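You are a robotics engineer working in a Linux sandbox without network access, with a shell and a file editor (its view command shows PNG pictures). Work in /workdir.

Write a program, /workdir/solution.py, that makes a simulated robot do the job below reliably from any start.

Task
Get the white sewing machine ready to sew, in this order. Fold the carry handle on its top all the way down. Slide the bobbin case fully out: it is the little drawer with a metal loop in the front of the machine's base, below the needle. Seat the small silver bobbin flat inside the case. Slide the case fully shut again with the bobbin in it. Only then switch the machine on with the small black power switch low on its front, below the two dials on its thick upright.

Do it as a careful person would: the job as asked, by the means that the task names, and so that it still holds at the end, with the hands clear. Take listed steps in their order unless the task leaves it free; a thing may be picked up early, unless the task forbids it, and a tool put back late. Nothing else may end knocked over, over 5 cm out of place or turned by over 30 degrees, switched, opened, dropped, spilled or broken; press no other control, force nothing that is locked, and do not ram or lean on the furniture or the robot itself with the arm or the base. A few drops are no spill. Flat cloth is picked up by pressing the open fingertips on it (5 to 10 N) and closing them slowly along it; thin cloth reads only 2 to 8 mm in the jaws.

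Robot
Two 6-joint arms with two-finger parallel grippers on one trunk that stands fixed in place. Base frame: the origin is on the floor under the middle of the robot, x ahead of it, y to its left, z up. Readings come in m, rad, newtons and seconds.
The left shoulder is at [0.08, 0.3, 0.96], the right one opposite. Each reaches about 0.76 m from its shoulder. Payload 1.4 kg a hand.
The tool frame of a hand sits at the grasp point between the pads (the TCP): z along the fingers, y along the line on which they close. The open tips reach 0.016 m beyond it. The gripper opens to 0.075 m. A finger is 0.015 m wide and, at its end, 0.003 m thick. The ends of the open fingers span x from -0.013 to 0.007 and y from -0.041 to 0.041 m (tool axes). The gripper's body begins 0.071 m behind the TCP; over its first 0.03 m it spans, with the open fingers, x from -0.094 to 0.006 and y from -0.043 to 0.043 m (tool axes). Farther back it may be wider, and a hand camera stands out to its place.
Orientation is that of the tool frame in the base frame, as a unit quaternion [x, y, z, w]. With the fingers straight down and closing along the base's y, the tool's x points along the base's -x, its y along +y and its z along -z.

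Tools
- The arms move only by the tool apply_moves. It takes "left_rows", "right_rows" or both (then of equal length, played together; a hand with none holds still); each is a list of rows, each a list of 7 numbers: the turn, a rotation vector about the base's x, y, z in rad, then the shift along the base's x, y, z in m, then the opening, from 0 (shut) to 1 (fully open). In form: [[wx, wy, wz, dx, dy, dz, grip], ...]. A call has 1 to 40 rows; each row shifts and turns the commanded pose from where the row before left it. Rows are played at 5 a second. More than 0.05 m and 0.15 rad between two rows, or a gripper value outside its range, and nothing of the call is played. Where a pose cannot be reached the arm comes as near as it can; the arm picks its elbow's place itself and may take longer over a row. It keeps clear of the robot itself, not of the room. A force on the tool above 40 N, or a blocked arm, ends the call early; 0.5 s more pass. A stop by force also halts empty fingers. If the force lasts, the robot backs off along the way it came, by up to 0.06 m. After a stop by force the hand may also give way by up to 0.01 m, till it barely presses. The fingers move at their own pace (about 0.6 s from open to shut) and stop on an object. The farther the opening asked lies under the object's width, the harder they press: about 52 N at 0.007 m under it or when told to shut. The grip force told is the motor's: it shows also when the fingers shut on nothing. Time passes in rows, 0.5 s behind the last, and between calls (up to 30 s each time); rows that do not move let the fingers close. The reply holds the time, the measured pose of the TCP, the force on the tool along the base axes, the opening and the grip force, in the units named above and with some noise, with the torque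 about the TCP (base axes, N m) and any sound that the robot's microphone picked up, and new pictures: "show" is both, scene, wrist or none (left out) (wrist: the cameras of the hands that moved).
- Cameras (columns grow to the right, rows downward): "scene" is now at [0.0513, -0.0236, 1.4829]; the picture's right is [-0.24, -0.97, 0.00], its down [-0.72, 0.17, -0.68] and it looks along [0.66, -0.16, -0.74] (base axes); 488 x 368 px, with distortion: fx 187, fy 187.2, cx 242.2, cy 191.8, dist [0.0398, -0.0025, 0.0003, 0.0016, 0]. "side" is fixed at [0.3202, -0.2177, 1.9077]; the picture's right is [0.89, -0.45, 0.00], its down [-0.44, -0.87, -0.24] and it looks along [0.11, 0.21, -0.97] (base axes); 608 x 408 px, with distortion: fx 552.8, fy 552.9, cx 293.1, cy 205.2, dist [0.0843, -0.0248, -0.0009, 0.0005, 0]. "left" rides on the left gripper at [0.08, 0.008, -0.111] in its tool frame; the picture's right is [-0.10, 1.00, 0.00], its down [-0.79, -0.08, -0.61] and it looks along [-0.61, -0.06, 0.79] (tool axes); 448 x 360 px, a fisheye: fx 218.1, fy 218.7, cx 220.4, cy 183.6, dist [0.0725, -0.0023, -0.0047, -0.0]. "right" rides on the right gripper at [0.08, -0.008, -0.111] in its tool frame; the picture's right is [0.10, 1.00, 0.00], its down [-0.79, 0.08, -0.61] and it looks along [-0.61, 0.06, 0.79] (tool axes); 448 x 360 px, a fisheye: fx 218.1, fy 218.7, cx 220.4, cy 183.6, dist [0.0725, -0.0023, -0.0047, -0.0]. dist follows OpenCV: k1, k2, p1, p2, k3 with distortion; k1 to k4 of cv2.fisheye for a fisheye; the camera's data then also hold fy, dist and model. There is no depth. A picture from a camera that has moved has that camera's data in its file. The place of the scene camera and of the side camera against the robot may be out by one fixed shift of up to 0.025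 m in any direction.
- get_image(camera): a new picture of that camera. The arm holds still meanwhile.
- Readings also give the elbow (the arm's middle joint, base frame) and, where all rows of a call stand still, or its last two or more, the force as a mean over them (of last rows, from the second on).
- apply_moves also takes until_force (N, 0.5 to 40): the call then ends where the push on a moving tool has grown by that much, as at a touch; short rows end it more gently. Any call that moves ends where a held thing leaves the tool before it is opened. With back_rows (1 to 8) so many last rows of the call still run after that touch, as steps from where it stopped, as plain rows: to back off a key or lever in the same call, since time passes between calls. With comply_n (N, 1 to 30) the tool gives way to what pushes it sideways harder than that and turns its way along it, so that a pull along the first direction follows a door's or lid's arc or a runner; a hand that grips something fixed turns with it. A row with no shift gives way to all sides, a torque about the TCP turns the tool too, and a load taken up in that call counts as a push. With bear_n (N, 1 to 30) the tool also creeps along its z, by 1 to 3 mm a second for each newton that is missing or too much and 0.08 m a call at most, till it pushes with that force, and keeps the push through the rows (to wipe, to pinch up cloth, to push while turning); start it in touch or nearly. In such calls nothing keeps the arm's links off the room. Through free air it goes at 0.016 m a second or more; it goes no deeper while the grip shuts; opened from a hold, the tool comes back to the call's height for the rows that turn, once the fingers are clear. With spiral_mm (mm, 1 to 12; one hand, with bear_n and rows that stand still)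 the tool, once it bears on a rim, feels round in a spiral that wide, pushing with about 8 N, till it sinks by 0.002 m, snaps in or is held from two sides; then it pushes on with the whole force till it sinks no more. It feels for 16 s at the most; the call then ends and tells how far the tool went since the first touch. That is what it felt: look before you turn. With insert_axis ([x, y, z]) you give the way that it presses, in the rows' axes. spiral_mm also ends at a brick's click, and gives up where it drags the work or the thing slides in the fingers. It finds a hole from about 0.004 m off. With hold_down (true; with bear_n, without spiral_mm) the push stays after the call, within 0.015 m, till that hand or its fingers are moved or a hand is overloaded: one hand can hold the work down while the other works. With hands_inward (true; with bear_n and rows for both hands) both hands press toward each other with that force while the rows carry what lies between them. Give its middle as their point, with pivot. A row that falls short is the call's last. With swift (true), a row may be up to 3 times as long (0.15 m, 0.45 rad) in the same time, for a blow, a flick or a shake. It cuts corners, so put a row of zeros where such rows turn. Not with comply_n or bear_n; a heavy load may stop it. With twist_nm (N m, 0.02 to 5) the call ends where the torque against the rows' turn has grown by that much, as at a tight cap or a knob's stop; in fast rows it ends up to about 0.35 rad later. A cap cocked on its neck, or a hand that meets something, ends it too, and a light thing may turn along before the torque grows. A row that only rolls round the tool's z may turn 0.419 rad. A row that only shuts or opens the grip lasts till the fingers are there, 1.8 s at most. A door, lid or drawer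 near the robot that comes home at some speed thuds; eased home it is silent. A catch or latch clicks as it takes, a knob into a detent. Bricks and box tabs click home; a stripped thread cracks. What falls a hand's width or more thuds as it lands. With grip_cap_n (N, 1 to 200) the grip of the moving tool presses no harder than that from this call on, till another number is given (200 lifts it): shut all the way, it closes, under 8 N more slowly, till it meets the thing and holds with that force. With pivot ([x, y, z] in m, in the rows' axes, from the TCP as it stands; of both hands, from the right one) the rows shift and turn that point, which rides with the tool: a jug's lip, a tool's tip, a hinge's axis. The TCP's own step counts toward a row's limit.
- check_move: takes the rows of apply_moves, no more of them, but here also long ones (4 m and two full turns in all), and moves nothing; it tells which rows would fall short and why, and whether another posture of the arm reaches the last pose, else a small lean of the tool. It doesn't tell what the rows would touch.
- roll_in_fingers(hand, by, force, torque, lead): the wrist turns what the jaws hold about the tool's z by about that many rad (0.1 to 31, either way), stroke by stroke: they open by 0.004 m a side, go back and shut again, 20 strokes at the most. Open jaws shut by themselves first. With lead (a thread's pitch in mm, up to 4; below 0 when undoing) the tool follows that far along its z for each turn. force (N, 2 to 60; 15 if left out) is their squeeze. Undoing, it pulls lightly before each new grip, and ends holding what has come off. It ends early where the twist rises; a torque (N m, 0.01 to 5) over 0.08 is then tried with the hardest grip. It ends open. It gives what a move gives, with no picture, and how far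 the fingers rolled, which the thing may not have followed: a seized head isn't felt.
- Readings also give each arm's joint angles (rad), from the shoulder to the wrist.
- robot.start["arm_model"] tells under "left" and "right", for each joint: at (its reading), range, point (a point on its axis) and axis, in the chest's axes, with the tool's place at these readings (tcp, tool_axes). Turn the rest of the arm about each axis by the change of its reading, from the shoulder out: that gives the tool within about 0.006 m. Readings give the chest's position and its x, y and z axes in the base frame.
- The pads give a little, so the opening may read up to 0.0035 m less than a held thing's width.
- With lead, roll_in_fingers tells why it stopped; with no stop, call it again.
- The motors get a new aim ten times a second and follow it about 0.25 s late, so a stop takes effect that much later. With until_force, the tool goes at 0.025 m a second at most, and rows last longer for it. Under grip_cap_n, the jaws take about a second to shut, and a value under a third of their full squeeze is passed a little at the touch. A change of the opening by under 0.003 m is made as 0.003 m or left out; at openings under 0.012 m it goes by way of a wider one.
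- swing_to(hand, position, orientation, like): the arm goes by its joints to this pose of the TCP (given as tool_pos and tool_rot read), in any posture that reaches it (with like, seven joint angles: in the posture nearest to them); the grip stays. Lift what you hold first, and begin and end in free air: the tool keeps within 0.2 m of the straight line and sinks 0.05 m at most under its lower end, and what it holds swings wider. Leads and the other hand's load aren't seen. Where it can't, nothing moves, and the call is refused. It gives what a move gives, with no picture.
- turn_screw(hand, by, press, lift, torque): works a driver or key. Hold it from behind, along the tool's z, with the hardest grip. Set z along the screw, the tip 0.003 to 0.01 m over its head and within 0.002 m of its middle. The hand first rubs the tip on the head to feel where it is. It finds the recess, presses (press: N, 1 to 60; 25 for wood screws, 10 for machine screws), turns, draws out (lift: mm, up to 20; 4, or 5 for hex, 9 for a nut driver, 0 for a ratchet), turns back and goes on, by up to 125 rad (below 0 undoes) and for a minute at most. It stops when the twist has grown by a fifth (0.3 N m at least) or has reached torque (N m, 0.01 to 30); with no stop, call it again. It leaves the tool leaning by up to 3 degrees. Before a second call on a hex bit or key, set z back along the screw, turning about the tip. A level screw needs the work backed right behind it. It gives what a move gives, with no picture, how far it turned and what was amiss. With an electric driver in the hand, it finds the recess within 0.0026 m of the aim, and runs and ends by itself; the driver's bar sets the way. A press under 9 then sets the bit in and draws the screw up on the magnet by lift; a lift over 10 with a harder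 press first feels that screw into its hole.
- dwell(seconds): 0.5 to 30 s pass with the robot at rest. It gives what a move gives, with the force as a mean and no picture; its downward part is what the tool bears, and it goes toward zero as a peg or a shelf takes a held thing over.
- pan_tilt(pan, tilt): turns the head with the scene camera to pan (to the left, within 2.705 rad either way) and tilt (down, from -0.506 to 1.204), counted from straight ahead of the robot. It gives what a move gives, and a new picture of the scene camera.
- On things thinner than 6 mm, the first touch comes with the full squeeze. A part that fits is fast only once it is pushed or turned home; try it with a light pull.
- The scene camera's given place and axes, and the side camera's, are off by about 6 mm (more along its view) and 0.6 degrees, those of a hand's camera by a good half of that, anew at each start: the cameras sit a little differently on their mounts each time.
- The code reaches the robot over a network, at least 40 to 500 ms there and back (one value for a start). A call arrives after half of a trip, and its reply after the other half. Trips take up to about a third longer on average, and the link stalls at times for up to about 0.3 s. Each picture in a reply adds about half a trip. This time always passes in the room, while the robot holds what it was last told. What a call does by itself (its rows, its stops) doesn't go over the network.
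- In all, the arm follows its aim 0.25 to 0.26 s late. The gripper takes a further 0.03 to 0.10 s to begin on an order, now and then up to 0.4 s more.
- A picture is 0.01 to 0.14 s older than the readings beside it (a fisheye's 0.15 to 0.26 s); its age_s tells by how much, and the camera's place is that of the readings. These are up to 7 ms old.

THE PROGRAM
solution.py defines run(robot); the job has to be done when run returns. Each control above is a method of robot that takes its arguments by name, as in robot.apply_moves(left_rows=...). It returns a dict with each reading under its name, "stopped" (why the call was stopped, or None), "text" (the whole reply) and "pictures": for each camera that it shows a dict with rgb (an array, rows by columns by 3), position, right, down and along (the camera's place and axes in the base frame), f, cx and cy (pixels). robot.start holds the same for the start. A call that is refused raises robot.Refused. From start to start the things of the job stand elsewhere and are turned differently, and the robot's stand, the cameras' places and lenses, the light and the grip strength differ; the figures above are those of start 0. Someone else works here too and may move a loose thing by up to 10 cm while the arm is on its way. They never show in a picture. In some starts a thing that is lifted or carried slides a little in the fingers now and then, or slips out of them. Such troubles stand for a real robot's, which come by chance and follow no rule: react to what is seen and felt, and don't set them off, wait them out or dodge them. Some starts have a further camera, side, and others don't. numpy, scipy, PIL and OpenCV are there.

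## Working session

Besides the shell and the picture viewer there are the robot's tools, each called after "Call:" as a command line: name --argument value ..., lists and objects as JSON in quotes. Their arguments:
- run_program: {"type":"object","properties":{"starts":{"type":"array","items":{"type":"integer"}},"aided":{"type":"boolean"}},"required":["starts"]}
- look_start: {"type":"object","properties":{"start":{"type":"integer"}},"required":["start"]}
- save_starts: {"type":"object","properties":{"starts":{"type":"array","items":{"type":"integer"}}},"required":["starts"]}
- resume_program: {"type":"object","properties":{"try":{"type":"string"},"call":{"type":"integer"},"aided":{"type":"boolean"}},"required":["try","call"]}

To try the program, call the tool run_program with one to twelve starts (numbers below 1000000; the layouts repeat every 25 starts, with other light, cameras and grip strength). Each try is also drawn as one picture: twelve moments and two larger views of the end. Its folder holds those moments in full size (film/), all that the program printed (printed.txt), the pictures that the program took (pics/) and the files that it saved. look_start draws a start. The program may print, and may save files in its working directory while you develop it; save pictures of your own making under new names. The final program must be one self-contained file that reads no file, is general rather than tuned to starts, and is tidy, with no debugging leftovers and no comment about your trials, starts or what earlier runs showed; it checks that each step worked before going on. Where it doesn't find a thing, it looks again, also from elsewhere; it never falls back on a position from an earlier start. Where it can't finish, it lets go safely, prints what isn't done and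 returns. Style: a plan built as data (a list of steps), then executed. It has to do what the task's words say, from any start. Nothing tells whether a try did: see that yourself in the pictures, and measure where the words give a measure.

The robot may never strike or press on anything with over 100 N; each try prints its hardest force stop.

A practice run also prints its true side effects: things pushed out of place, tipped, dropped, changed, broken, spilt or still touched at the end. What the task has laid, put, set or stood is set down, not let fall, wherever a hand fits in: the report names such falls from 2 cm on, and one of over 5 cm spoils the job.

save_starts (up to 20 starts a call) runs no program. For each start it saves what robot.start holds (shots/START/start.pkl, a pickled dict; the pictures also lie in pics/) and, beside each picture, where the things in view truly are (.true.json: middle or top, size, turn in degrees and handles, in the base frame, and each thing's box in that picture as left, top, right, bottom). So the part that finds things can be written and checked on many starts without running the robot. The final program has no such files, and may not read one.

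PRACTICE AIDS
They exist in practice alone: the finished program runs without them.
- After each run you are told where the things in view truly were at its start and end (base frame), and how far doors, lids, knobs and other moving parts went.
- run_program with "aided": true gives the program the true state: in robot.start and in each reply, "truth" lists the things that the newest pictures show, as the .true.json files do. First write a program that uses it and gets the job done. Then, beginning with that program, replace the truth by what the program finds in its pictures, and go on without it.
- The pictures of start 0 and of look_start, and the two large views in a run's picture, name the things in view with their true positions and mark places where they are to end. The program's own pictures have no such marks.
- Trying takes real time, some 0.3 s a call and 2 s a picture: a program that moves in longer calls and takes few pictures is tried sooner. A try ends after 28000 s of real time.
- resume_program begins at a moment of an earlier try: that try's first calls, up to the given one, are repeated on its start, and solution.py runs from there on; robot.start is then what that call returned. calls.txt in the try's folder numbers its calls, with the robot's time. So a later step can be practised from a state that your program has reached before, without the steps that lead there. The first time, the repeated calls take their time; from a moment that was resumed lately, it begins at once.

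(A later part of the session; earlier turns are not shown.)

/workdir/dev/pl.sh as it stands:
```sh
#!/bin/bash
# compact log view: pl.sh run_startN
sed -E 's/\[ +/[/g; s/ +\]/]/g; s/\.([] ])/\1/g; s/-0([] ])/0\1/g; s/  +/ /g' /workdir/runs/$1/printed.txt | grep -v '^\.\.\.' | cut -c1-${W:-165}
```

```bash
cd /workdir && W=170 dev/pl.sh 013_start1 | sed -n '/== switch the/,$p' | head -90
```

```text
== switch the machine on 162.6
178 open r at[31.4 -280.3 141.4] F[-0.1 0.3 -0.6] w0.0 | H85.0 C0.0 P0.0 B[-142 -57 39]0 M[0.58, -0.028]-45.0
180 travel r at[124.6 -141.4 131.9] miss[-0.4 -6.4 1.9][-0.2 0.3 -0.5] F[2.3 3.3 -2] w0.0 | H85.0 C0.0 P0.0 B[-142 -57 39]0 M[0.58, -0.028]-45.0
181 look 0.88 201 d[2.3 1.3 1.7][0.2 1.4 -0.8] now[127 -140.1 133.6]
 read knob_edges -0.5
183 travel r at[132.4 -125.8 99.2] miss[-1.9 -0.9 1.4][-0.4 0.1 0] F[1 1.5 0.1] w0.0 | H85.0 C0.0 P0.0 B[-142 -57 39]0 M[0.58, -0.028]-45.0
184 look 0.77 180 d[-0.4 2.5 0][-0.3 -0.5 0.9] now[132 -123.4 99.2]
187 guide r at[133.6 -104.4 97.5] miss[-0.8 0.6 -0.2][-0.1 0.3 0] F[1.8 3.5 -0.8] w0.0 | H85.0 C0.0 P0.0 B[-142 -57 39]0 M[0.58, -0.028]-45.0
188 look 0.74 173 d[2.5 -1.6 -0.3][0 -0.2 0] now[136.1 -106 97.2]
191 guide r at[133.2 -85.2 97.6] miss[-1.2 -0.2 -0.2][0.1 0.2 -0.3] F[2.7 5 -1.4] w0.0 | H85.0 C0.0 P0.0 B[-142 -57 39]0 M[0.58, -0.028]-45.0
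192 press2.0 r at[140.7 -89.2 98.4] miss[7.6 -4.2 0.6][-0.1 -0.2 -2] F[0.7 0.2 0.1] w0.0 | H85.0 C0.0 P0.0 B[-142 -57 39]0 M[0.58, -0.028]-45.0
193 look 0.73 161 d[-2.4 2.1 -0.4][-0.2 0.1 0.3] now[138.4 -87.1 98]
194 press3.0 r at[141 -88.6 98.9] miss[2.6 -3.7 1.1][-0.2 -0.3 -1.6] F[3.8 2.5 -0.4] w0.0 | H85.0 C0.0 P0.0 B[-142 -57 39]0 M[0.58, -0.028]-45.0
195 look 0.75 163 d[-1.3 0.6 -0.3][0.1 0.1 0.2] now[139.7 -88 98.6]
196 press4.0 r at[140.6 -87.8 99.3] miss[0.9 -2.8 1.5][0.1 0 -1] F[5.6 3 -0.7] w0.0 | H85.0 C0.0 P0.0001 B[-142 -57 39]0 M[0.58, -0.028]-45.0
197 look 0.74 163 d[-1 0.3 0.4][-0.1 0.1 0.6] now[139.6 -87.5 99.7]
198 press5.0 r at[140.7 -87.3 100.3] miss[1.1 -2.4 2.5][0.1 -0.1 -0.5] F[6.7 2.9 -0.6] w0.0 | H85.0 C0.0 P0.0008 B[-142 -57 39]0 M[0.58, -0.028]-45.0
199 look 0.76 167 d[-0.4 0.2 0.2][0.1 0.1 0.1] now[140.3 -87.1 100.4]
200 press6.0 r at[146.1 -90.1 100.9] miss[5.9 -5.2 3.2][0.1 -0.2 -1.6] F[7.2 3.2 -0.5] w0.0 | H85.0 C0.0 P0.007 B[-142 -57 39]0 M[0.58, -0.028]-45.0
201 look 0.82 174 d[0.4 0.3 -0.1][0 -0.2 -0.3] now[146.5 -89.8 100.9]
202 press6.0 r at[175.2 -104.8 106.7] miss[28.7 -19.8 8.9][0.5 -1.4 -6.5] F[5.3 6.2 -1.1] w0.0 | H85.0 C0.0 P0.01 B[-142 -57 39]0 M[0.58, -0.028]-45.0
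203 look 0.82 136 d[-0.1 0.9 -0.3][0.1 0.1 0] now[175.1 -103.9 106.4]
204 press6.0 r at[206.4 -105.2 113.8] miss[31.3 -20.2 16][1.4 -2 -7.8] F[3.4 4.1 -1] w0.0 | H85.0 C0.0 P0.01 B[-142 -57 39]0 M[0.58, -0.028]-45.0
205 look 0.78 97 d[3.1 -1.8 0.1][0 0 -0.8] now[209.5 -107 113.9]
206 press6.0 r at[241.8 -105.7 115.9] miss[32.4 -20.7 18.1][1.4 -2.2 -8.1] F[1.8 2.1 -0.6] w0.0 | H85.0 C0.0 P0.01 B[-142 -57 39]0 M[0.58, -0.028]-45.0
207 look 0.71 60 d[-0.1 0.2 0.6][-0.1 -0.1 0] now[241.7 -105.5 116.5]
208 press6.0 r at[265.7 -107.3 112.9] miss[24 -22.3 15.1][0.6 -3.6 -8.5] F[7.2 7.8 -2.5] w0.0 | H85.0 C0.0 P0.01 B[-142 -57 39]0 M[0.58, -0.028]-45.0
209 look 0.69 46 d[-0.8 1.3 1.2][-0.1 -0.2 0.3] now[264.8 -106 114.1]
 STOPPED stopped in row 3 (right hand): the force on the tool passed its limit at 40 N (the readings are from after the stop); the commanded pose is now the measured one
Trouble with 'switch the machine on': the right hand was stopped: stopped in row 3 (right hand): the force on the tool passed its limit at 40 N (the readings are from aft
214 open r at[277.5 -105.9 110.2] F[-0.1 -0.2 0] w0.0 | H85.0 C0.0 P0.01 B[-142 -57 39]0 M[0.58, -0.028]-45.0
216 travel r at[125.9 -138.5 122] miss[0.9 -3.5 -8][-0.9 0.3 0] F[-2.7 -2.6 2.4] w0.0 | H85.0 C0.0 P0.01 B[-142 -57 39]0 M[0.58, -0.028]-45.0
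217 look 0.89 200 d[1.4 -5.4 -1.7][0.5 0.8 -1.1] now[127.4 -143.9 120.3]
 read knob_edges 9.5
219 travel r at[141.9 -125.8 98.7] miss[-2 -0.9 0.9][-0.5 0.5 -0.1] F[0.7 1 0.4] w0.0 | H85.0 C0.0 P0.01 B[-142 -57 39]0 M[0.58, -0.028]-45.0
220 look 0.84 191 d[-1.2 2.7 0.9][-0.4 -0.6 0.8] now[140.6 -123.1 99.5]
225 guide r at[143.7 -104.7 94.7] miss[-0.1 0.2 -3.1][-0.6 0.2 0] F[0 0.3 0.2] w0.0 | H85.0 C0.0 P0.01 B[-142 -57 39]0 M[0.58, -0.028]-45.0
226 look 0.85 188 d[1.8 -1.2 -0.8][0.1 0 -0.3] now[145.5 -105.9 93.9]
229 guide r at[143.2 -85.6 98.6] miss[-0.6 -0.6 0.9][0.1 -0.2 0.2] F[2.6 4.8 -1.2] w0.0 | H85.0 C0.0 P0.01 B[-142 -57 39]0 M[0.58, -0.028]-45.0
230 press2.0 r at[150.8 -90.1 99] miss[7.6 -5.1 1.3][0 -0.4 -1.8] F[1.8 1.8 -0.4] w0.0 | H85.0 C0.0 P0.01 B[-142 -57 39]0 M[0.58, -0.028]-45.0
231 look 0.83 170 d[-1.8 1.7 -0.6][-0.1 -0.1 0.4] now[149 -88.4 98.5]
235 travel r at[125 -137.9 121.4] miss[0 -2.9 -8.6][-0.8 0.4 0] F[-2.2 -2.2 2] w0.0 | H85.0 C0.0 P0.01 B[-142 -57 39]0 M[0.58, -0.028]-45.0
236 look 0.88 199 d[1.1 -3.3 0.7][0.4 0.6 -1] now[126 -141.1 122]
 read knob_edges 10.0
== take the right hand off the switch 213.4
238 travel r at[31 -277.8 139.3] miss[1 2.2 -0.7][-0.1 -0.4 0.4] F[-0.5 -0.9 1.3] w0.0 | H85.0 C0.0 P0.01 B[-142 -57 39]0 M[0.58, -0.028]-45.0
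The sewing machine is ready to sew.
real 446 sim 217.0 | H85.0 C0.0 P0.01 B[-142 -57 39]0 M[0.58, -0.028]-45.0
```

```bash
cd /workdir && W=170 dev/pl.sh 013_start12 | sed -n '/== slide the bobbin case shut/,$p' | head -120
```

```text
== slide the bobbin case shut 126.2
160 open l at[-170.2 -138.6 96.5] F[-0.6 -0.1 1.4] w0.0199 | H85.0 C0.052 P0.0 B[-136 -110 39]0 M[0.58, -0.028]-45.0
162 travel l at[-170.7 -140 97.4] miss[0.4 0.8 -5][0 0.6 0.2] F[-0.6 -0.3 1.2] w0.0199 | H85.0 C0.052 P0.0 B[-136 -110 39]0 M[0.58, -0.028]-45.0
163 look 0.75 249 d[-0.1 0 0][0 -0.1 -0.1] now[-170.9 -140 97.4]
 read case_edges 52.0
165 look 0.75 258 d[-0.4 1.2 -0.2][0 0.1 -0.1] now[-145.5 -167 74]
166 guide l at[-140.4 -170.6 74.2] miss[0.7 -0.8 0.7][0.3 -0.3 0.1] F[-0.2 -0.1 0.7] w0.0199 | H85.0 C0.052 P0.0 B[-136 -110 39]0 M[0.58, -0.028]-45.0
167 look 0.75 258 d[0.2 0 0.1][0 -0.1 -0.1] now[-140.2 -170.6 74.3]
 read case_edges 52.0
170 guide l at[-140.6 -162.2 47.3] miss[0.5 0.6 -0.1][0 0 0] F[0.7 0.4 -1.7] w0.0199 | H85.0 C0.052 P0.0 B[-136 -110 39]0 M[0.58, -0.028]-45.0
171 open l at[-140.2 -160.6 47.3] F[0.5 0 -1.8] w0.0067 | H85.0 C0.0518 P0.0 B[-136 -110 39]0 M[0.58, -0.028]-45.0
172 press2.0 l at[-140.6 -159.6 47.7] miss[-0.4 1.1 0.4][0.4 0.1 -0.1] F[0.3 1.9 -0.5] w0.0067 | H85.0 C0.0517 P0.0 B[-136 -110 39]0 M[0.58, -0.028]-45.0
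173 look 0.68 198 d[0 -2.8 0.7][-0.5 0 -0.3] now[-140.5 -162.3 48.4]
 read case_edges 52.0
174 press3.0 l at[-140.8 -161.9 48.2] miss[-0.6 0.5 0.9][0 0.2 -0.2] F[0.2 3 -0.1] w0.0067 | H85.0 C0.0517 P0.0 B[-136 -110 39]0 M[0.58, -0.028]-45.0
175 look 0.68 198 d[0.2 -0.5 0.3][-0.1 0 -0.2] now[-140.6 -162.4 48.5]
 read case_edges 52.0
176 press4.0 l at[-140.5 -161.8 48.5] miss[-0.3 0.6 1.2][0 0.2 -0.3] F[0.2 4 -0.2] w0.0067 | H85.0 C0.0516 P0.0 B[-136 -110 39]0 M[0.58, -0.028]-45.0
177 look 0.69 198 d[-0.1 -0.5 0][-0.1 0 -0.1] now[-140.6 -162.3 48.5]
 read case_edges 51.5
178 press5.0 l at[-140.9 -161.9 48.4] miss[-0.7 0.4 1.1][0.1 0.2 -0.4] F[0.2 5 -0.2] w0.0067 | H85.0 C0.0515 P0.0 B[-136 -110 39]0 M[0.58, -0.028]-45.0
179 look 0.69 199 d[0.3 -0.2 0][0 0 0] now[-140.6 -162.1 48.4]
 read case_edges 51.5
180 press6.0 l at[-140.6 -159.1 48.5] miss[-0.4 3 1.2][0.5 0.1 -0.2] F[0 5.5 -0.1] w0.0065 | H85.0 C0.0493 P0.0 B[-136 -107 39]0 M[0.58, -0.028]-45.0
181 look 0.70 204 d[0.2 -0.8 -0.2][0.1 0 0.1] now[-140.5 -159.9 48.4]
 read case_edges 49.5
182 press7.0 l at[-140.5 -152 48.6] miss[-0.3 7.9 1.3][1.4 0.2 0.4] F[-0.2 5.6 -0.1] w0.0065 | H85.0 C0.041 P0.0 B[-137 -99 39]0 M[0.58, -0.028]-45.0
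183 look 0.73 215 d[0.3 0.5 -0.5][0.1 0.1 0] now[-140.2 -151.5 48.1]
 read case_edges 41.0
184 press6.5 l at[-140.2 -143.5 48] miss[0.1 8.1 0.7][1.9 0.4 0.5] F[0.7 5.3 -1.6] w0.0065 | H85.0 C0.0328 P0.0 B[-137 -91 39]0 M[0.58, -0.028]-45.0
185 look 0.73 212 d[-0.1 0.1 0][0 0.1 0.1] now[-140.2 -143.3 48]
 read case_edges 32.5
186 press6.0 l at[-140.1 -136 48.1] miss[0.1 7.4 0.8][2.3 0.6 0.7] F[1.7 5.2 -3.2] w0.0065 | H85.0 C0.0258 P0.0 B[-137 -83 39]0 M[0.58, -0.028]-45.0
187 look 0.72 211 d[-0.1 -0.4 -0.1][-0.1 0 0] now[-140.2 -136.4 48]
 read case_edges 25.5
188 press6.0 l at[-140.4 -127.8 47.8] miss[-0.2 8.6 0.5][2.5 0.8 0.7] F[1.9 5 -3.3] w0.0065 | H85.0 C0.0173 P0.0 B[-137 -75 39]0 M[0.58, -0.028]-45.0
189 look 0.69 206 d[0.5 0.1 0][0.1 -0.1 0.1] now[-139.9 -127.7 47.8]
 read case_edges 17.0
190 press5.5 l at[-140 -120.6 47.7] miss[0.3 7.1 0.4][2.6 0.2 0.7] F[1.4 4.6 -3.2] w0.0065 | H85.0 C0.0102 P0.0 B[-137 -68 39]0 M[0.58, -0.028]-45.0
191 look 0.71 211 d[-0.3 -0.1 0.3][0 0.1 -0.1] now[-140.3 -120.8 48]
 read case_edges 10.0
192 press5.5 l at[-140.5 -112.8 48.2] miss[-0.3 7.9 0.9][2.6 0.5 0.5] F[1.6 4.5 -3.3] w0.0065 | H85.0 C0.0024 P0.0 B[-136 -60 39]0 M[0.58, -0.028]-45.0
193 look 0.72 216 d[0.2 -0.1 -0.3][-0.1 -0.1 0.1] now[-140.3 -112.9 47.9]
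 read case_edges 2.5
 HEARD thud
194 press5.0 l at[-140.3 -110.1 47.6] miss[-0.1 2.8 0.3][1.8 0.1 0.5] F[1.4 4.9 -3.1] w0.0065 | H85.0 C-0.0 P0.0 B[-137 -58 39]0 M[0.58, -0.028]-45.0
195 look 0.72 214 d[0.1 -0.4 0.3][0.1 0.1 0] now[-140.2 -110.5 47.9]
 read case_edges 0.0
196 press6.0 l at[-140.3 -109.8 48.2] miss[-0.1 0.6 1][1.3 0.3 0.4] F[2 6.5 -3.6] w0.0065 | H85.0 C-0.0 P0.0 B[-137 -58 39]0 M[0.58, -0.028]-45.0
197 look 0.72 212 d[0.1 -0.6 -0.3][-0.2 -0.2 -0.1] now[-140.1 -110.4 47.9]
 read case_edges 0.0
199 open l at[-139.5 -110.8 47.9] F[0.4 0.5 -1.4] w0.0206 | H85.0 C0.0 P0.0 B[-137 -58 39]0 M[0.58, -0.028]-45.0
202 look 0.73 245 d[-1 3.5 -0.3][0.4 0 0.5] now[-143.9 -108.3 78.4]
 read case_edges 0.0
== take the left hand off the case 163.2
204 travel l at[-258.2 -138.4 139.1] miss[1.8 1.6 -0.9][0.6 -0.2 0.1] F[-0.3 -0.4 0.2] w0.0206 | H85.0 C0.0 P0.0 B[-137 -58 39]0 M[0.58, -0.028]-45.0
== switch the machine on 165.9
205 open r at[31.6 -279.1 143.1] F[0.1 1 -1.7] w0.0 | H85.0 C0.0 P0.0 B[-137 -58 39]0 M[0.58, -0.028]-45.0
207 travel r at[125.2 -138 133.2] miss[0.2 -3 3.2][0 0.2 0] F[1.4 2 -1.1] w0.0 | H85.0 C0.0 P0.0 B[-137 -58 39]0 M[0.58, -0.028]-45.0
208 look 0.85 195 d[-0.1 1 3.1][0 1.6 0.8] now[125.1 -137.1 136.3]
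 read knob_edges -0.5
210 travel r at[132.8 -124.4 99.6] miss[-1.6 0.6 1.8][-0.4 0.4 -0.4] F[-0.7 -1.4 1] w0.0 | H85.0 C0.0 P0.0 B[-137 -58 39]0 M[0.58, -0.028]-45.0
211 look 0.75 180 d[-0.2 2.8 -0.4][0.2 -0.9 -0.2] now[132.6 -121.6 99.2]
213 guide r at[135 -106.1 98.7] miss[0.6 -1.2 1][0.4 -0.1 0.3] F[1.6 3.1 -0.9] w0.0 | H85.0 C0.0 P0.0 B[-137 -58 39]0 M[0.58, -0.028]-45.0
214 look 0.80 191 d[2.2 -1.2 -0.1][-0.1 -0.1 -0.1] now[137.2 -107.3 98.7]
217 guide r at[134.2 -85.6 98.1] miss[-0.2 -0.6 0.3][0.2 0.1 -0.1] F[1.4 2.7 -0.7] w0.0 | H85.0 C0.0 P0.0 B[-137 -58 39]0 M[0.58, -0.028]-45.0
218 press2.0 r at[142.1 -90.1 98.2] miss[7.9 -5.2 0.4][-0.1 -0.2 -1.8] F[1.6 1.8 -0.3] w0.0 | H85.0 C0.0 P0.0 B[-137 -58 39]0 M[0.58, -0.028]-45.0
219 look 0.78 175 d[-2.9 1.9 -0.5][-0.1 0.2 0.4] now[139.2 -88.2 97.7]
220 press3.0 r at[141.1 -86.3 99.5] miss[1.9 -1.3 1.7][-0.1 -0.1 -0.9] F[2.6 -0.1 0.3] w0.0 | H85.0 C0.0 P0.0 B[-137 -58 39]0 M[0.58, -0.028]-45.0
221 look 0.81 179 d[-1.4 0.5 -0.3][0.1 0 0.1] now[139.6 -85.8 99.2]
222 press4.0 r at[140.4 -85.3 99] miss[0.8 -0.3 1.2][-0.2 -0.1 -0.5] F[3.7 -0.7 0.4] w0.0 | H85.0 C0.0 P0.0001 B[-137 -58 39]0 M[0.58, -0.028]-45.0
223 look 0.82 179 d[-0.4 0.3 0.7][0.3 0.1 0.1] now[140 -85 99.7]
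224 press5.0 r at[140.5 -85.4 98.9] miss[0.5 -0.4 1.1][0 0 -0.5] F[5 -0.2 0.2] w0.0 | H85.0 C0.0 P0.0001 B[-137 -58 39]0 M[0.58, -0.028]-45.0
225 look 0.81 177 d[-0.5 0.2 -0.4][-0.2 0 0.1] now[140 -85.1 98.5]
226 press6.0 r at[140.4 -85.5 98.1] miss[0.4 -0.5 0.3][-0.3 0 -0.5] F[6 -0.4 0.4] w0.0 | H85.0 C0.0 P0.0002 B[-137 -58 39]0 M[0.58, -0.028]-45.0
227 look 0.81 177 d[-0.2 0.2 0.1][0 0 0.1] now[140.1 -85.2 98.2]
228 press7.0 r at[144 -87.8 98.6] miss[3.9 -2.8 0.9][-0.3 -0.2 -0.9] F[7.4 1.2 0] w0.0 | H85.0 C0.0 P0.0039 B[-137 -58 39]0 M[0.58, -0.028]-45.0
229 look 0.81 175 d[-0.3 0.4 -0.3][0 0.1 0] now[143.8 -87.5 98.3]
230 press7.0 r at[148.6 -89.8 99] miss[4.8 -4.8 1.3][-0.3 -0.1 -1.4] F[8.2 3 -0.4] w0.0 | H85.0 C0.0 P0.0088 B[-137 -58 39]0 M[0.58, -0.028]-45.0
231 look 0.78 159 d[0 -0.1 -0.2][0 0 -0.1] now[148.6 -90 98.9]
232 press7.0 r at[150.3 -86.6 101.2] miss[1.7 -1.6 3.4][0 -0.2 -1] F[7.4 0.8 0] w0.0 | H85.0 C0.0 P0.01 B[-137 -58 39]0 M[0.58, -0.028]-45.0
233 look 0.76 154 d[-0.4 -0.2 0.4][0 0.1 0] now[149.9 -86.7 101.5]
234 press8.0 r at[150.4 -86.9 101.5] miss[0.5 -1.9 3.8][-0.1 0 -1] F[9 1.6 0] w0.0 | H85.0 C0.0 P0.01 B[-137 -58 39]0 M[0.58, -0.028]-45.0
235 look 0.76 153 d[-0.5 0.4 -0.1][0.1 -0.1 0.1] now[149.9 -86.5 101.5]
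239 travel r at[125 -138.2 122.2] miss[0 -3.2 -7.8][-0.6 0.4 0.1] F[-2.5 -2.7 2.4] w0.0 | H85.0 C0.0 P0.01 B[-137 -58 39]0 M[0.58, -0.028]-45.0
240 look 0.87 191 d[4.8 -5 0.2][-0.3 0.7 -0.1] now[129.7 -143.3 122.4]
 read knob_edges 10.0
== take the right hand off the switch 194.8
242 travel r at[31.9 -276.6 140.2] miss[1.9 3.4 0.2][-0.1 -0.6 0.4] F[-0.4 -0.8 0.9] w0.0 | H85.0 C0.0 P0.01 B[-137 -58 39]0 M[0.58, -0.028]-45.0
The sewing machine is ready to sew.
real 421 sim 198.4 | H85.0 C0.0 P0.01 B[-137 -58 39]0 M[0.58, -0.028]-45.0
```

```bash
cd /workdir && grep -c HEARD runs/013*/printed.txt; W=150 dev/pl.sh 013_start30 | sed -E 's/ M\[0.58, -0.028\]-45.0//' | sed -n '1,/== slide the bobbin case shut/p' | grep -v '^ read\| look ' | head -120
```

```text
runs/013_start1/printed.txt:1
runs/013_start12/printed.txt:1
runs/013_start23/printed.txt:0
runs/013_start30/printed.txt:0
== find the sewing machine 0.0
 mount left 0.97
7 travel r at[31.6 -281.2 137.9] miss[1.6 -1.2 -2.1][-0.5 0.2 -0.8] F[-0.2 0.3 0] w0.075 | H0.0 C0.0 PNone B[-361 -57 6]0
 mount right 0.92
== fold the carry handle down 6.6
10 open r at[33.1 -279.6 139.8] F[-0.3 -0.1 0.8] w0.0 | H0.0 C0.0 PNone B[-361 -57 6]0
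12 travel r at[-60.8 -190.8 300.5] miss[1.3 0.3 -4.5][-0.9 0.1 0.3] F[-0.4 -0.7 0.7] w0.0 | H0.0 C0.0 PNone B[-361 -57 6]0
15 travel r at[-47 -145.3 333.6] miss[0.3 -1.9 -1.4][0.2 -0.3 0.4] F[-0.7 -1.9 0.6] w0.0 | H0.0 C0.0 P0.0 B[-361 -57 6]0
18 guide r at[2.5 14.5 357.2] miss[0.8 -0.4 -1.3][0 0.2 0.1] F[-0.6 -1.3 0.2] w0.0 | H0.0 C0.0 P0.0 B[-361 -57 6]0
19 press3.0 r at[3.1 13.1 343.4] miss[1.4 -1.8 -1.1][-0.6 0 -0.2] F[0.3 0.6 -3] w0.0 | H-0.0 C0.0 P0.0 B[-361 -57 6]0
20 press3.0 r at[4.1 10.7 344] miss[2.4 3.4 0.2][0.4 -0.2 -0.3] F[-0.5 -2.1 -2.8] w0.0 | H1.9 C0.0 P0.0 B[-361 -57 6]0
21 press3.0 r at[3.9 2.7 343.7] miss[2.2 2.7 2][0.6 -0.4 -0.4] F[-0.5 -2.1 -2.9] w0.0 | H12.2 C0.0 P0.0 B[-361 -57 6]0
22 press3.0 r at[4.1 -3.9 342.1] miss[2.4 2.8 3.8][0.6 -0.4 -0.6] F[-0.2 -0.7 -3.3] w0.0 | H21.0 C0.0 P0.0 B[-361 -57 6]0
23 press2.9 r at[4 -10.1 339.4] miss[2.4 2.7 5.7][0.7 -0.4 -0.7] F[0.1 0.2 -3.5] w0.0 | H29.7 C0.0 P0.0 B[-361 -57 6]0
24 press2.9 r at[3.4 -15.7 335.9] miss[1.8 2.2 7.8][0.9 -0.5 -0.7] F[0.2 0.7 -3.7] w0.0 | H38.5 C0.0 P0.0 B[-361 -57 6]0
25 press2.8 r at[4 -20.8 331.9] miss[2.3 1 10.3][1.3 -0.8 -0.6] F[0 0.8 -3.9] w0.0 | H47.0 C0.0 P0.0 B[-361 -57 6]0
26 press2.8 r at[3.8 -23.7 328.5] miss[2.1 0.9 14][1.6 -0.9 -0.5] F[0.5 2.4 -4.4] w0.0 | H52.9 C0.0 P0.0 B[-361 -57 6]0
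27 press2.8 r at[3.8 -28 309.1] miss[2.1 -2 2][-0.3 -0.1 -0.6] F[0.4 2.5 -3.5] w0.0 | H82.7 C0.0 P0.0 B[-361 -57 6]0
28 press4.0 r at[2.6 -27.8 306.8] miss[1 -1.9 -0.3][-0.5 -0.2 -0.6] F[0.2 1.6 -4.3] w0.0 | H85.0 C0.0 P0.0 B[-361 -57 6]0
32 travel r at[-60.5 -189.3 307.9] miss[1.6 1.8 2.9][0.3 -0.4 0] F[-0.3 -0.1 -0.3] w0.0 | H85.0 C0.0 P0.0 B[-361 -57 6]0
== take the right hand off the handle 32.0
35 travel r at[28.4 -281.1 139.3] miss[-1.6 -1.1 -0.7][0.1 -0.2 -0.1] F[-0.3 -1.2 2] w0.0 | H85.0 C0.0 P0.0 B[-361 -57 6]0
== slide the bobbin case out 35.0
36 open l at[-364.4 100.8 108.6] F[0 0 0.4] w0.0202 | H85.0 C0.0 P0.0 B[-361 -57 6]0
38 travel l at[-263.6 -139.3 140.4] miss[-3.6 0.7 0.4][-0.4 0.3 -0.3] F[0.2 -0.2 1] w0.0202 | H85.0 C0.0 P0.0 B[-361 -57 6]0
41 travel l at[-171.9 -141 106.3] miss[-0.8 -0.2 3.9][-0.6 -0.3 0.4] F[0.5 0.4 -0.5] w0.0202 | H85.0 C0.0 P0.0 B[-361 -57 6]0
45 guide l at[-140.9 -118.3 73.3] miss[0.2 0 -0.2][-0.1 0.1 -0.1] F[0.7 0.6 -0.2] w0.0202 | H85.0 C0.0 P0.0 B[-361 -57 6]0
49 guide l at[-141.2 -110.7 48.2] miss[-0.1 0.6 0.8][0.2 0.1 0] F[1.5 0.7 -2.9] w0.0202 | H85.0 C0.0 P0.0 B[-361 -57 6]0
50 open l at[-141.1 -110.8 48.1] F[1.5 0.5 -3.2] w0.007 | H85.0 C0.0002 P0.0 B[-361 -57 6]0
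51 press2.0 l at[-140.7 -114.4 48.2] miss[0.4 -3.5 0.1][-0.2 0.1 -1.1] F[0.2 -1.5 -0.7] w0.0069 | H85.0 C0.0002 P0.0 B[-361 -57 6]0 M[0.58, -0.028]-45
53 press3.0 l at[-140.8 -112.9 48.3] miss[0.3 -2.7 0.2][-0.1 0.2 -1.1] F[0.3 -2.7 -0.8] w0.0067 | H85.0 C0.0021 P0.0 B[-361 -57 6]0 M[0.58, -0.028]-45
55 press4.0 l at[-141 -117.3 48] miss[0.1 -5 -0.2][-0.3 0.2 -1.3] F[0.4 -3.3 -1.1] w0.0067 | H85.0 C0.0071 P0.0 B[-361 -57 6]0
57 press4.0 l at[-140.7 -122.8 48.4] miss[0.4 -5.5 0.3][-0.4 0.2 -1.4] F[0.6 -3.2 -1.3] w0.0067 | H85.0 C0.0128 P0.0 B[-361 -57 6]0 M[0.58, -0.028]-45
59 press4.0 l at[-141.1 -129.8 48.3] miss[0 -6.8 0.2][-0.8 0 -1.4] F[0 -3 -0.3] w0.0067 | H85.0 C0.0195 P0.0 B[-361 -57 6]0
61 press4.0 l at[-140.8 -137.4 48] miss[0.3 -8 -0.1][-1.3 -0.1 -1.4] F[-0.2 -2.8 0.3] w0.0067 | H85.0 C0.0279 P0.0 B[-361 -57 6]0
63 press3.5 l at[-141 -145.3 49.1] miss[0.1 -7.5 1][-1.3 -0.2 -1.6] F[-0.2 -2.4 0.3] w0.0067 | H85.0 C0.0355 P0.0 B[-361 -57 6]0
65 press3.0 l at[-141.1 -151 48.9] miss[0 -5.2 0.8][-1.4 -0.2 -1.4] F[-0.8 -2.4 1.6] w0.0067 | H85.0 C0.0408 P0.0 B[-361 -57 6]0
67 press3.0 l at[-140.7 -156.9 49.5] miss[0.4 -5.8 1.4][-1.3 -0.4 -1.3] F[-0.7 -2.2 1.2] w0.0067 | H85.0 C0.0469 P0.0 B[-361 -57 6]0 M[0.58, -0.028]-4
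69 press3.0 l at[-141 -162.7 49.3] miss[0.1 -5.3 1.2][-1.2 -0.2 -1.3] F[-0.3 -2.3 0.7] w0.0067 | H85.0 C0.052 P0.0 B[-361 -57 6]0
71 press3.0 l at[-141 -163.2 49.7] miss[0 -0.6 1.6][-0.7 0 -1] F[-0.5 -3.2 1.2] w0.0067 | H85.0 C0.052 P0.0 B[-361 -57 6]0
74 open l at[-140.7 -160.9 49.7] F[-0.5 -0.4 1] w0.0197 | H85.0 C0.052 P0.0 B[-361 -57 6]0
== seat the bobbin in the case 72.6
 spot None | H85.0 C0.052 P0.0 B[-361 -57 6]0
80 travel l at[-355.5 -57.8 110.2] miss[2.5 0.2 0.2][0.2 0 0.3] F[-0.1 0.2 -1.1] w0.0197 | H85.0 C0.052 P0.0 B[-361 -57 6]0
 spot [-362.2 -56.8 5.5] tilt 2 like 0.91 | H85.0 C0.052 P0.0 B[-361 -57 6]0
82 open l at[-356.4 -56.6 112.4] F[0 0 -0.8] w0.0357 | H85.0 C0.052 P0.0 B[-361 -57 6]0
 short the arm would meet the robot's body; sh
86 travel l at[-364.3 -57.4 105.2] miss[-1.1 -0.3 0.1][0.3 0.1 0.1] F[0 0 0.5] w0.0357 | H85.0 C0.052 P0.0 B[-361 -57 6]0
 fit [-362.2 -56.7 6.2] tilt 2 like 0.90 from [-362.2 -56.8 5.5] | H85.0 C0.052 P0.0 B[-361 -57 6]0
89 guide l at[-362.6 -57.1 65.8] miss[0.6 -0.1 0][0 0 -0.1] F[0.3 0.1 -2.9] w0.0357 | H85.0 C0.052 P0.0 B[-361 -57 6]0
 fit [-362.1 -57.2 5.2] tilt 4 like 0.94 from [-362.2 -56.7 6.2] | H85.0 C0.052 P0.0 B[-361 -57 6]0
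92 guide l at[-363.3 -57.6 38.1] miss[-0.2 -0.1 -0.7][0.1 -0.1 -0.1] F[0.1 0 -1.6] w0.0357 | H85.0 C0.052 P0.0 B[-361 -57 6]0
 fit [-363.1 -57.8 5.1] tilt 2 like 0.93 from [-362.1 -57.2 5.2] | H85.0 C0.052 P0.0 B[-361 -57 6]0
98 touch l at[-363.8 -57.8 15.9] miss[0.2 0.4 -0.3][0 -0.1 0] F[1.8 0.4 -10.5] w0.0357 | H85.0 C0.052 P0.0 B[-361 -57 6]0
99 open l at[-363.5 -57.4 15.9] F[1.8 0.4 -11.1] w0.02 | H85.0 C0.052 P0.0 B[-361 -57 6]0
 fit [-362.3 -56.6 18.2] tilt 2 like 0.94 from [-365.8 -57.4 23.4] | H85.0 C0.052 P0.0 B[-365 -58 22]1
103 travel l at[-205.2 -134 46.2] miss[-0.7 -0.8 2.7][-0.4 -0.5 0.5] F[-0.1 0.3 0.5] w0.0198 | H85.0 C0.052 P0.0 B[-204 -133 34]9
105 travel l at[-193 -123.2 75.3] miss[-3.5 -1.9 -2.2][0 0.2 0.1] F[-0.3 0.2 2.1] w0.0198 | H85.0 C0.052 P0.0 B[-192 -124 63]9
108 guide l at[-179.9 -115.7 77] miss[-0.3 -0.5 -0.4][0 -0.2 0.2] F[0.1 0.5 -0.1] w0.0198 | H85.0 C0.052 P0.0 B[-179 -114 67]10
114 guide l at[-139.3 -114.5 76.1] miss[0.3 -0.3 0.7][0 0.1 0] F[0.2 0.2 -0.7] w0.0198 | H85.0 C0.052 P0.0 B[-139 -112 65]10
 fit [-133.4 -111.1 60.1] tilt 14 like 0.93 from [-135.4 -111.2 61.2] | H85.0 C0.052 P0.0 B[-139 -112 65]10
122 touch l at[-141 -111.2 51.5] miss[0.6 0.1 -5.4][0.1 -0.3 0] F[1.2 1 -5.6] w0.0198 | H85.0 C0.0519 P0.0 B[-139 -110 41]10
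123 open l at[-140.4 -108.4 52.4] F[1.2 0.5 -5.9] w0.0269 | H85.0 C0.0518 P0.0 B[-139 -108 39]0
127 guide l at[-141.3 -115 88.1] miss[0.2 0.3 -0.8][-0.4 -0.1 -0.2] F[-0.2 -0.7 2.8] w0.0269 | H85.0 C0.0518 P0.0 B[-139 -108 39]0 M[0.58, -0.028]-45.
129 travel l at[-170.1 -140 98.9] miss[1 0.7 -3.5][-0.2 1 0] F[0.6 0 -0.4] w0.0269 | H85.0 C0.0518 P0.0 B[-139 -108 39]0
 spot [-141.5 -108.6 39.9] tilt 3 like 0.94 | H85.0 C0.0518 P0.0 B[-139 -108 39]0
== slide the bobbin case shut 123.0
```

```bash
cd /workdir && cat dev/rl.py; cat dev/t27.py; for s in 1 12 23 30; do echo; W=150 dev/pl.sh 013_start$s | sed -E 's/ M\[0.58, -0.028\]-45.0//' | sed -n '/== seat/,/== slide the bobbin case shut/p' | grep 'fit\|touch\|open' | head -12; done
```

```text
from par import *
def runlog(run):
    run=glob.glob(f'/workdir/runs/{run}_*')[0] if len(run)<=4 else run; return pickle.load(open(run+'/log.pkl','rb')),int(run.split('start')[1])
def tr(r,name):
    for t in r.get('truth') or []:
        if t['name']==name: return t
def views(run,cams=('left','right')):
    L,st=runlog(run); M=true_machine(st); out=[]; case=0
    for cam in cams:
        S=[];last=None
        for i,(tag,r) in enumerate(L):
            if 'left_tool_pos' in r: last=r
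            if tr(r,'bobbin case'): case=tr(r,'bobbin case')['now']
            if cam in r['pictures']:
                T=Pose(Rotation.from_quat(last[cam+'_tool_rot']).as_matrix(),vec(*last[cam+'_tool_pos']))
                S.append(dict(start=st,cam=cam,pic=r['pictures'][cam],tool=T,w=last[cam+'_width'],k=i+1,case=case,reply=r,q=last[cam+'_joint angles']))
        mount=calib(S[:3]); tw=None
        for s in S:
            v=View(s['pic'])
            for h in hand_hulls(s['w']): v.cover(mount.inverse().apply(h))
            T=M.inverse()@s['tool']; g=T@mount; m=machine_model(s['case'])
            starts=[np.zeros(6)]+[np.r_[k*.05*a,0,0,0] for a in np.eye(3) for k in(-1,1)]+([tw] if tw is not None else [])
            f=max([fit_camera(v,m,g,[.06]*3+[.006]*3,T.pos,start=w) for w in starts],key=lambda f:f.support)
            s.update(view=v,guess=g,camera=f.camera,about=T.pos,T=T,mount=mount,arg=(s['case'],),share=f.share,support=f.support,fit=f)
            if f.share>0.5 or tw is None: tw=np.r_[turn_between(g.rot,f.camera.rot),(f.camera@mount.inverse()).pos-T.pos]
            out.append(s)
    return out
def draw(I,polys,centre,half=60,size=600,gamma=0.7,label=True):
    v=I['view']; cam=I['camera']; c=v.project(cam.inverse().apply(np.array(centre,float))); x0,y0=np.rint(c-half).astype(int); sc=size/(2*half)
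    im=cv2.copyMakeBorder(I['pic']['rgb'][:,:,::-1],400,400,400,400,0)[y0+400:y0+400+2*half,x0+400:x0+400+2*half]
    im=cv2.resize((255*(im/255.)**gamma).astype(np.uint8),(size,size),interpolation=cv2.INTER_CUBIC)
    for P,col in polys:
        px=(v.project(cam.inverse().apply(np.array(P,float)))-(x0,y0)+.5)*sc-.5
        cv2.polylines(im,[np.rint(px*8).astype(np.int32)],False,col,1,cv2.LINE_AA,3)
    if label: cv2.putText(im,f"{I['start']} {I['cam']} {I['k']}",(5,18),0,.55,(0,255,255),1)
    return im
def sights(run):
    run=glob.glob(f'/workdir/runs/{run}*')[0]; L=pickle.load(open(run+'/log.pkl','rb')); S=pickle.load(open(run+'/sights.pkl','rb')); st=int(run.split('start')[1])
    for s in S:
        r=L[s['k']-1][1]; s['pic']=r['pictures'][s['hand']]; v=View(s['pic']); s['camera']=Pose(*s['camera']); s['tool']=Pose(*s['tool']); s['mount']=Pose(*s['mount'])
        for h in hand_hulls(s['w']): v.cover(s['mount'].inverse().apply(h))
        s.update(view=v,start=st,cam=s['hand'],reply=r)
        T={}
        for _,q in L[:s['k']]: T.update({t['name']:t for t in q.get('truth') or []})
        s['T']=T
        if 'bobbin' in T:
            m=T['sewing machine']; M=Pose(turn(np.radians(m['yaw'])*Z),vec(*m['centre'][:2],0.77)); s['bobbin']=M.inverse().apply(vec(*T['bobbin']['centre'])); s['tilt']=T['bobbin']['tilt']
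    return S
from mdl import *
for s in range(40):
    T=[t for t in json.load(open(f'/workdir/shots/{s}/pics/000_scene.true.json'))['things'] if t['name']=='bobbin'][0]
    S=pickle.load(open(f'/workdir/shots/{s}/start.pkl','rb'))
    v=View(S['pictures']['scene']); M=find_machine(v); cam=M.inverse()@v.pose; b=true_machine(s).inverse().apply(vec(*T['centre']))
    for h in('left','right'):
        v.cover((v.pose.inverse()@Pose(Rotation.from_quat(S[h+'_tool_rot']).as_matrix(),vec(*S[h+'_tool_pos']))).apply(hand_points(.075)),margin=8)
    print(s,[round(norm((p-b)[:2])*1000) for p in grey_specks(v,cam)],end='; ')

87 open l at[-280.7 -59.6 108.7] F[-0.5 0.2 1.8] w0.0363 | H85.0 C0.052 P0.0 B[-280 -57 6]0
 fit [-280.1 -57.1 5.3] tilt 3 like 0.97 from [-280.1 -57.1 5.3] | H85.0 C0.052 P0.0 B[-280 -57 6]0
 fit [-279.9 -56.9 4.7] tilt 2 like 0.96 from [-280.1 -57.1 5.3] | H85.0 C0.052 P0.0 B[-280 -57 6]0
 fit [-279.8 -57.2 5.6] tilt 4 like 0.97 from [-279.9 -56.9 4.7] | H85.0 C0.052 P0.0 B[-280 -57 6]0
102 touch l at[-282.4 -58 19] miss[-0.1 -0.1 2.6][0 0 0] F[4.5 0.6 -12.8] w0.0361 | H85.0 C0.052 P0.0 B[-280 -57 6]0
103 open l at[-281.3 -55.4 18.8] F[4 0.2 -11.6] w0.0192 | H85.0 C0.052 P0.0 B[-280 -55 6]0
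 fit [-278.1 -54.6 18.3] tilt 3 like 0.96 from [-281 -55.2 25] | H85.0 C0.052 P0.0 B[-284 -56 21]1
 fit [-134.6 -110.8 57.9] tilt 10 like 0.97 from [-136.7 -111.3 59.7] | H85.0 C0.052 P0.0 B[-144 -112 65]11
126 touch l at[-139.1 -112.2 51.7] miss[2.2 -0.1 -6.8][0.2 -0.7 -0.2] F[1.2 0.9 -6.8] w0.019 | H85.0 C0.052 P0.0 B[-141 -110 42]10 M[0.58, -0.028]-45.
127 open l at[-139 -109.2 52.3] F[1.3 0.5 -6.9] w0.027 | H85.0 C0.052 P0.0 B[-143 -109 39]0

103 open l at[-432.5 -44.9 114.8] F[-0.1 -0.2 0.8] w0.0363 | H85.0 C0.052 P0.0 B[-433 -43 6]0
 fit [-437 -44.9 6.2] tilt 1 like 0.98 from [-436 -44.4 4.5] | H85.0 C0.052 P0.0 B[-433 -43 6]0
 fit [-436.3 -45 4.1] tilt 2 like 0.98 from [-437 -44.9 6.2] | H85.0 C0.052 P0.0 B[-433 -43 6]0
 fit [-436 -45.2 3.3] tilt 3 like 0.97 from [-436.3 -45 4.1] | H85.0 C0.052 P0.0 B[-433 -43 6]0
127 touch l at[-433.7 -44 13.9] miss[1.7 0.8 -0.6][0.1 0 -0.1] F[0.5 0.1 -11.7] w0.0361 | H85.0 C0.052 P0.0 B[-433 -43 6]0
128 open l at[-433.5 -43.2 13.7] F[0.5 -0.1 -12.5] w0.0191 | H85.0 C0.052 P0.0 B[-434 -42 6]0
 fit [-437 -45.5 16] tilt 4 like 0.94 from [-437.4 -45 22.1] | H85.0 C0.052 P0.0 B[-438 -45 23]1
 fit [-136.5 -112.1 62.1] tilt 16 like 0.93 from [-135.2 -112.3 61.1] | H85.0 C0.052 P0.0 B[-139 -112 66]14
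151 touch l at[-135.4 -110.6 51.8] miss[0.5 0.6 -4.2][0.1 -0.2 0.2] F[1.5 1.2 -5.1] w0.0189 | H85.0 C0.052 P0.0 B[-137 -109 42]15
152 open l at[-135.4 -111 53] F[1.9 1.3 -6] w0.0271 | H85.0 C0.052 P0.0 B[-136 -110 39]0

88 open l at[-442 -84.8 110.9] F[0.3 0.3 -1.7] w0.0357 | H85.0 C0.052 P0.0 B[-445 -82 6]0 M[0.651, -0.099]-45.0
 fit [-445.9 -80.9 3.2] tilt 2 like 0.97 from [-445.7 -81 4.4] | H85.0 C0.052 P0.0 B[-445 -82 6]0 M[0.651, -0.099]-45.0
 fit [-444.9 -81.2 1.9] tilt 3 like 0.97 from [-445.9 -80.9 3.2] | H85.0 C0.052 P0.0 B[-445 -82 6]0 M[0.651, -0.099]-45.0
 fit [-443.6 -81.9 0.6] tilt 2 like 0.96 from [-444.9 -81.2 1.9] | H85.0 C0.052 P0.0 B[-445 -82 6]0 M[0.651, -0.099]-45.0
104 touch l at[-444.8 -81.7 14.3] miss[-0.2 0.4 2.7][0.1 -0.1 0.1] F[2.4 0 -10.7] w0.0357 | H85.0 C0.052 P0.0 B[-445 -82 6]0 M[0.651, -0.099]-45.0
105 open l at[-444.2 -81 14.3] F[2.5 -0.1 -11.4] w0.0194 | H85.0 C0.052 P0.0 B[-445 -82 6]0 M[0.651, -0.099]-45.0
 fit [-443.8 -82.1 15.6] tilt 4 like 0.97 from [-446.6 -82.2 22.1] | H85.0 C0.052 P0.0 B[-450 -82 23]1 M[0.651, -0.099]-45.0
 fit [-156.1 -111.8 62.2] tilt 11 like 0.97 from [-157.8 -112 63.7] | H85.0 C0.052 P0.0 B[-163 -112 69]10 M[0.651, -0.099]-45.0
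 fit [-157.3 -115.5 68.1] tilt 12 like 0.97 from [-157.6 -115.5 68.3] | H85.0 C0.052 P0.0 B[-165 -116 75]10 M[0.651, -0.099]-45.0
 fit [-156.3 -114.9 73.3] tilt 12 like 0.97 from [-156.5 -115 73.6] | H85.0 C0.052 P0.0 B[-165 -115 80]10 M[0.651, -0.099]-45.0
 fit [-159.7 -115.1 63.2] tilt 11 like 0.97 from [-159.9 -115 63.5] | H85.0 C0.052 P0.0 B[-168 -116 71]10 M[0.651, -0.099]-45.0
 fit [-156.2 -115.2 75.3] tilt 12 like 0.97 from [-156.2 -115.3 75.1] | H85.0 C0.052 P0.0 B[-165 -115 83]10 M[0.651, -0.099]-45.0

82 open l at[-356.4 -56.6 112.4] F[0 0 -0.8] w0.0357 | H85.0 C0.052 P0.0 B[-361 -57 6]0
 fit [-362.2 -56.7 6.2] tilt 2 like 0.90 from [-362.2 -56.8 5.5] | H85.0 C0.052 P0.0 B[-361 -57 6]0
 fit [-362.1 -57.2 5.2] tilt 4 like 0.94 from [-362.2 -56.7 6.2] | H85.0 C0.052 P0.0 B[-361 -57 6]0
 fit [-363.1 -57.8 5.1] tilt 2 like 0.93 from [-362.1 -57.2 5.2] | H85.0 C0.052 P0.0 B[-361 -57 6]0
98 touch l at[-363.8 -57.8 15.9] miss[0.2 0.4 -0.3][0 -0.1 0] F[1.8 0.4 -10.5] w0.0357 | H85.0 C0.052 P0.0 B[-361 -57 6]0
99 open l at[-363.5 -57.4 15.9] F[1.8 0.4 -11.1] w0.02 | H85.0 C0.052 P0.0 B[-361 -57 6]0
 fit [-362.3 -56.6 18.2] tilt 2 like 0.94 from [-365.8 -57.4 23.4] | H85.0 C0.052 P0.0 B[-365 -58 22]1
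 fit [-133.4 -111.1 60.1] tilt 14 like 0.93 from [-135.4 -111.2 61.2] | H85.0 C0.052 P0.0 B[-139 -112 65]10
122 touch l at[-141 -111.2 51.5] miss[0.6 0.1 -5.4][0.1 -0.3 0] F[1.2 1 -5.6] w0.0198 | H85.0 C0.0519 P0.0 B[-139 -110 41]10
123 open l at[-140.4 -108.4 52.4] F[1.2 0.5 -5.9] w0.0269 | H85.0 C0.0518 P0.0 B[-139 -108 39]0
```

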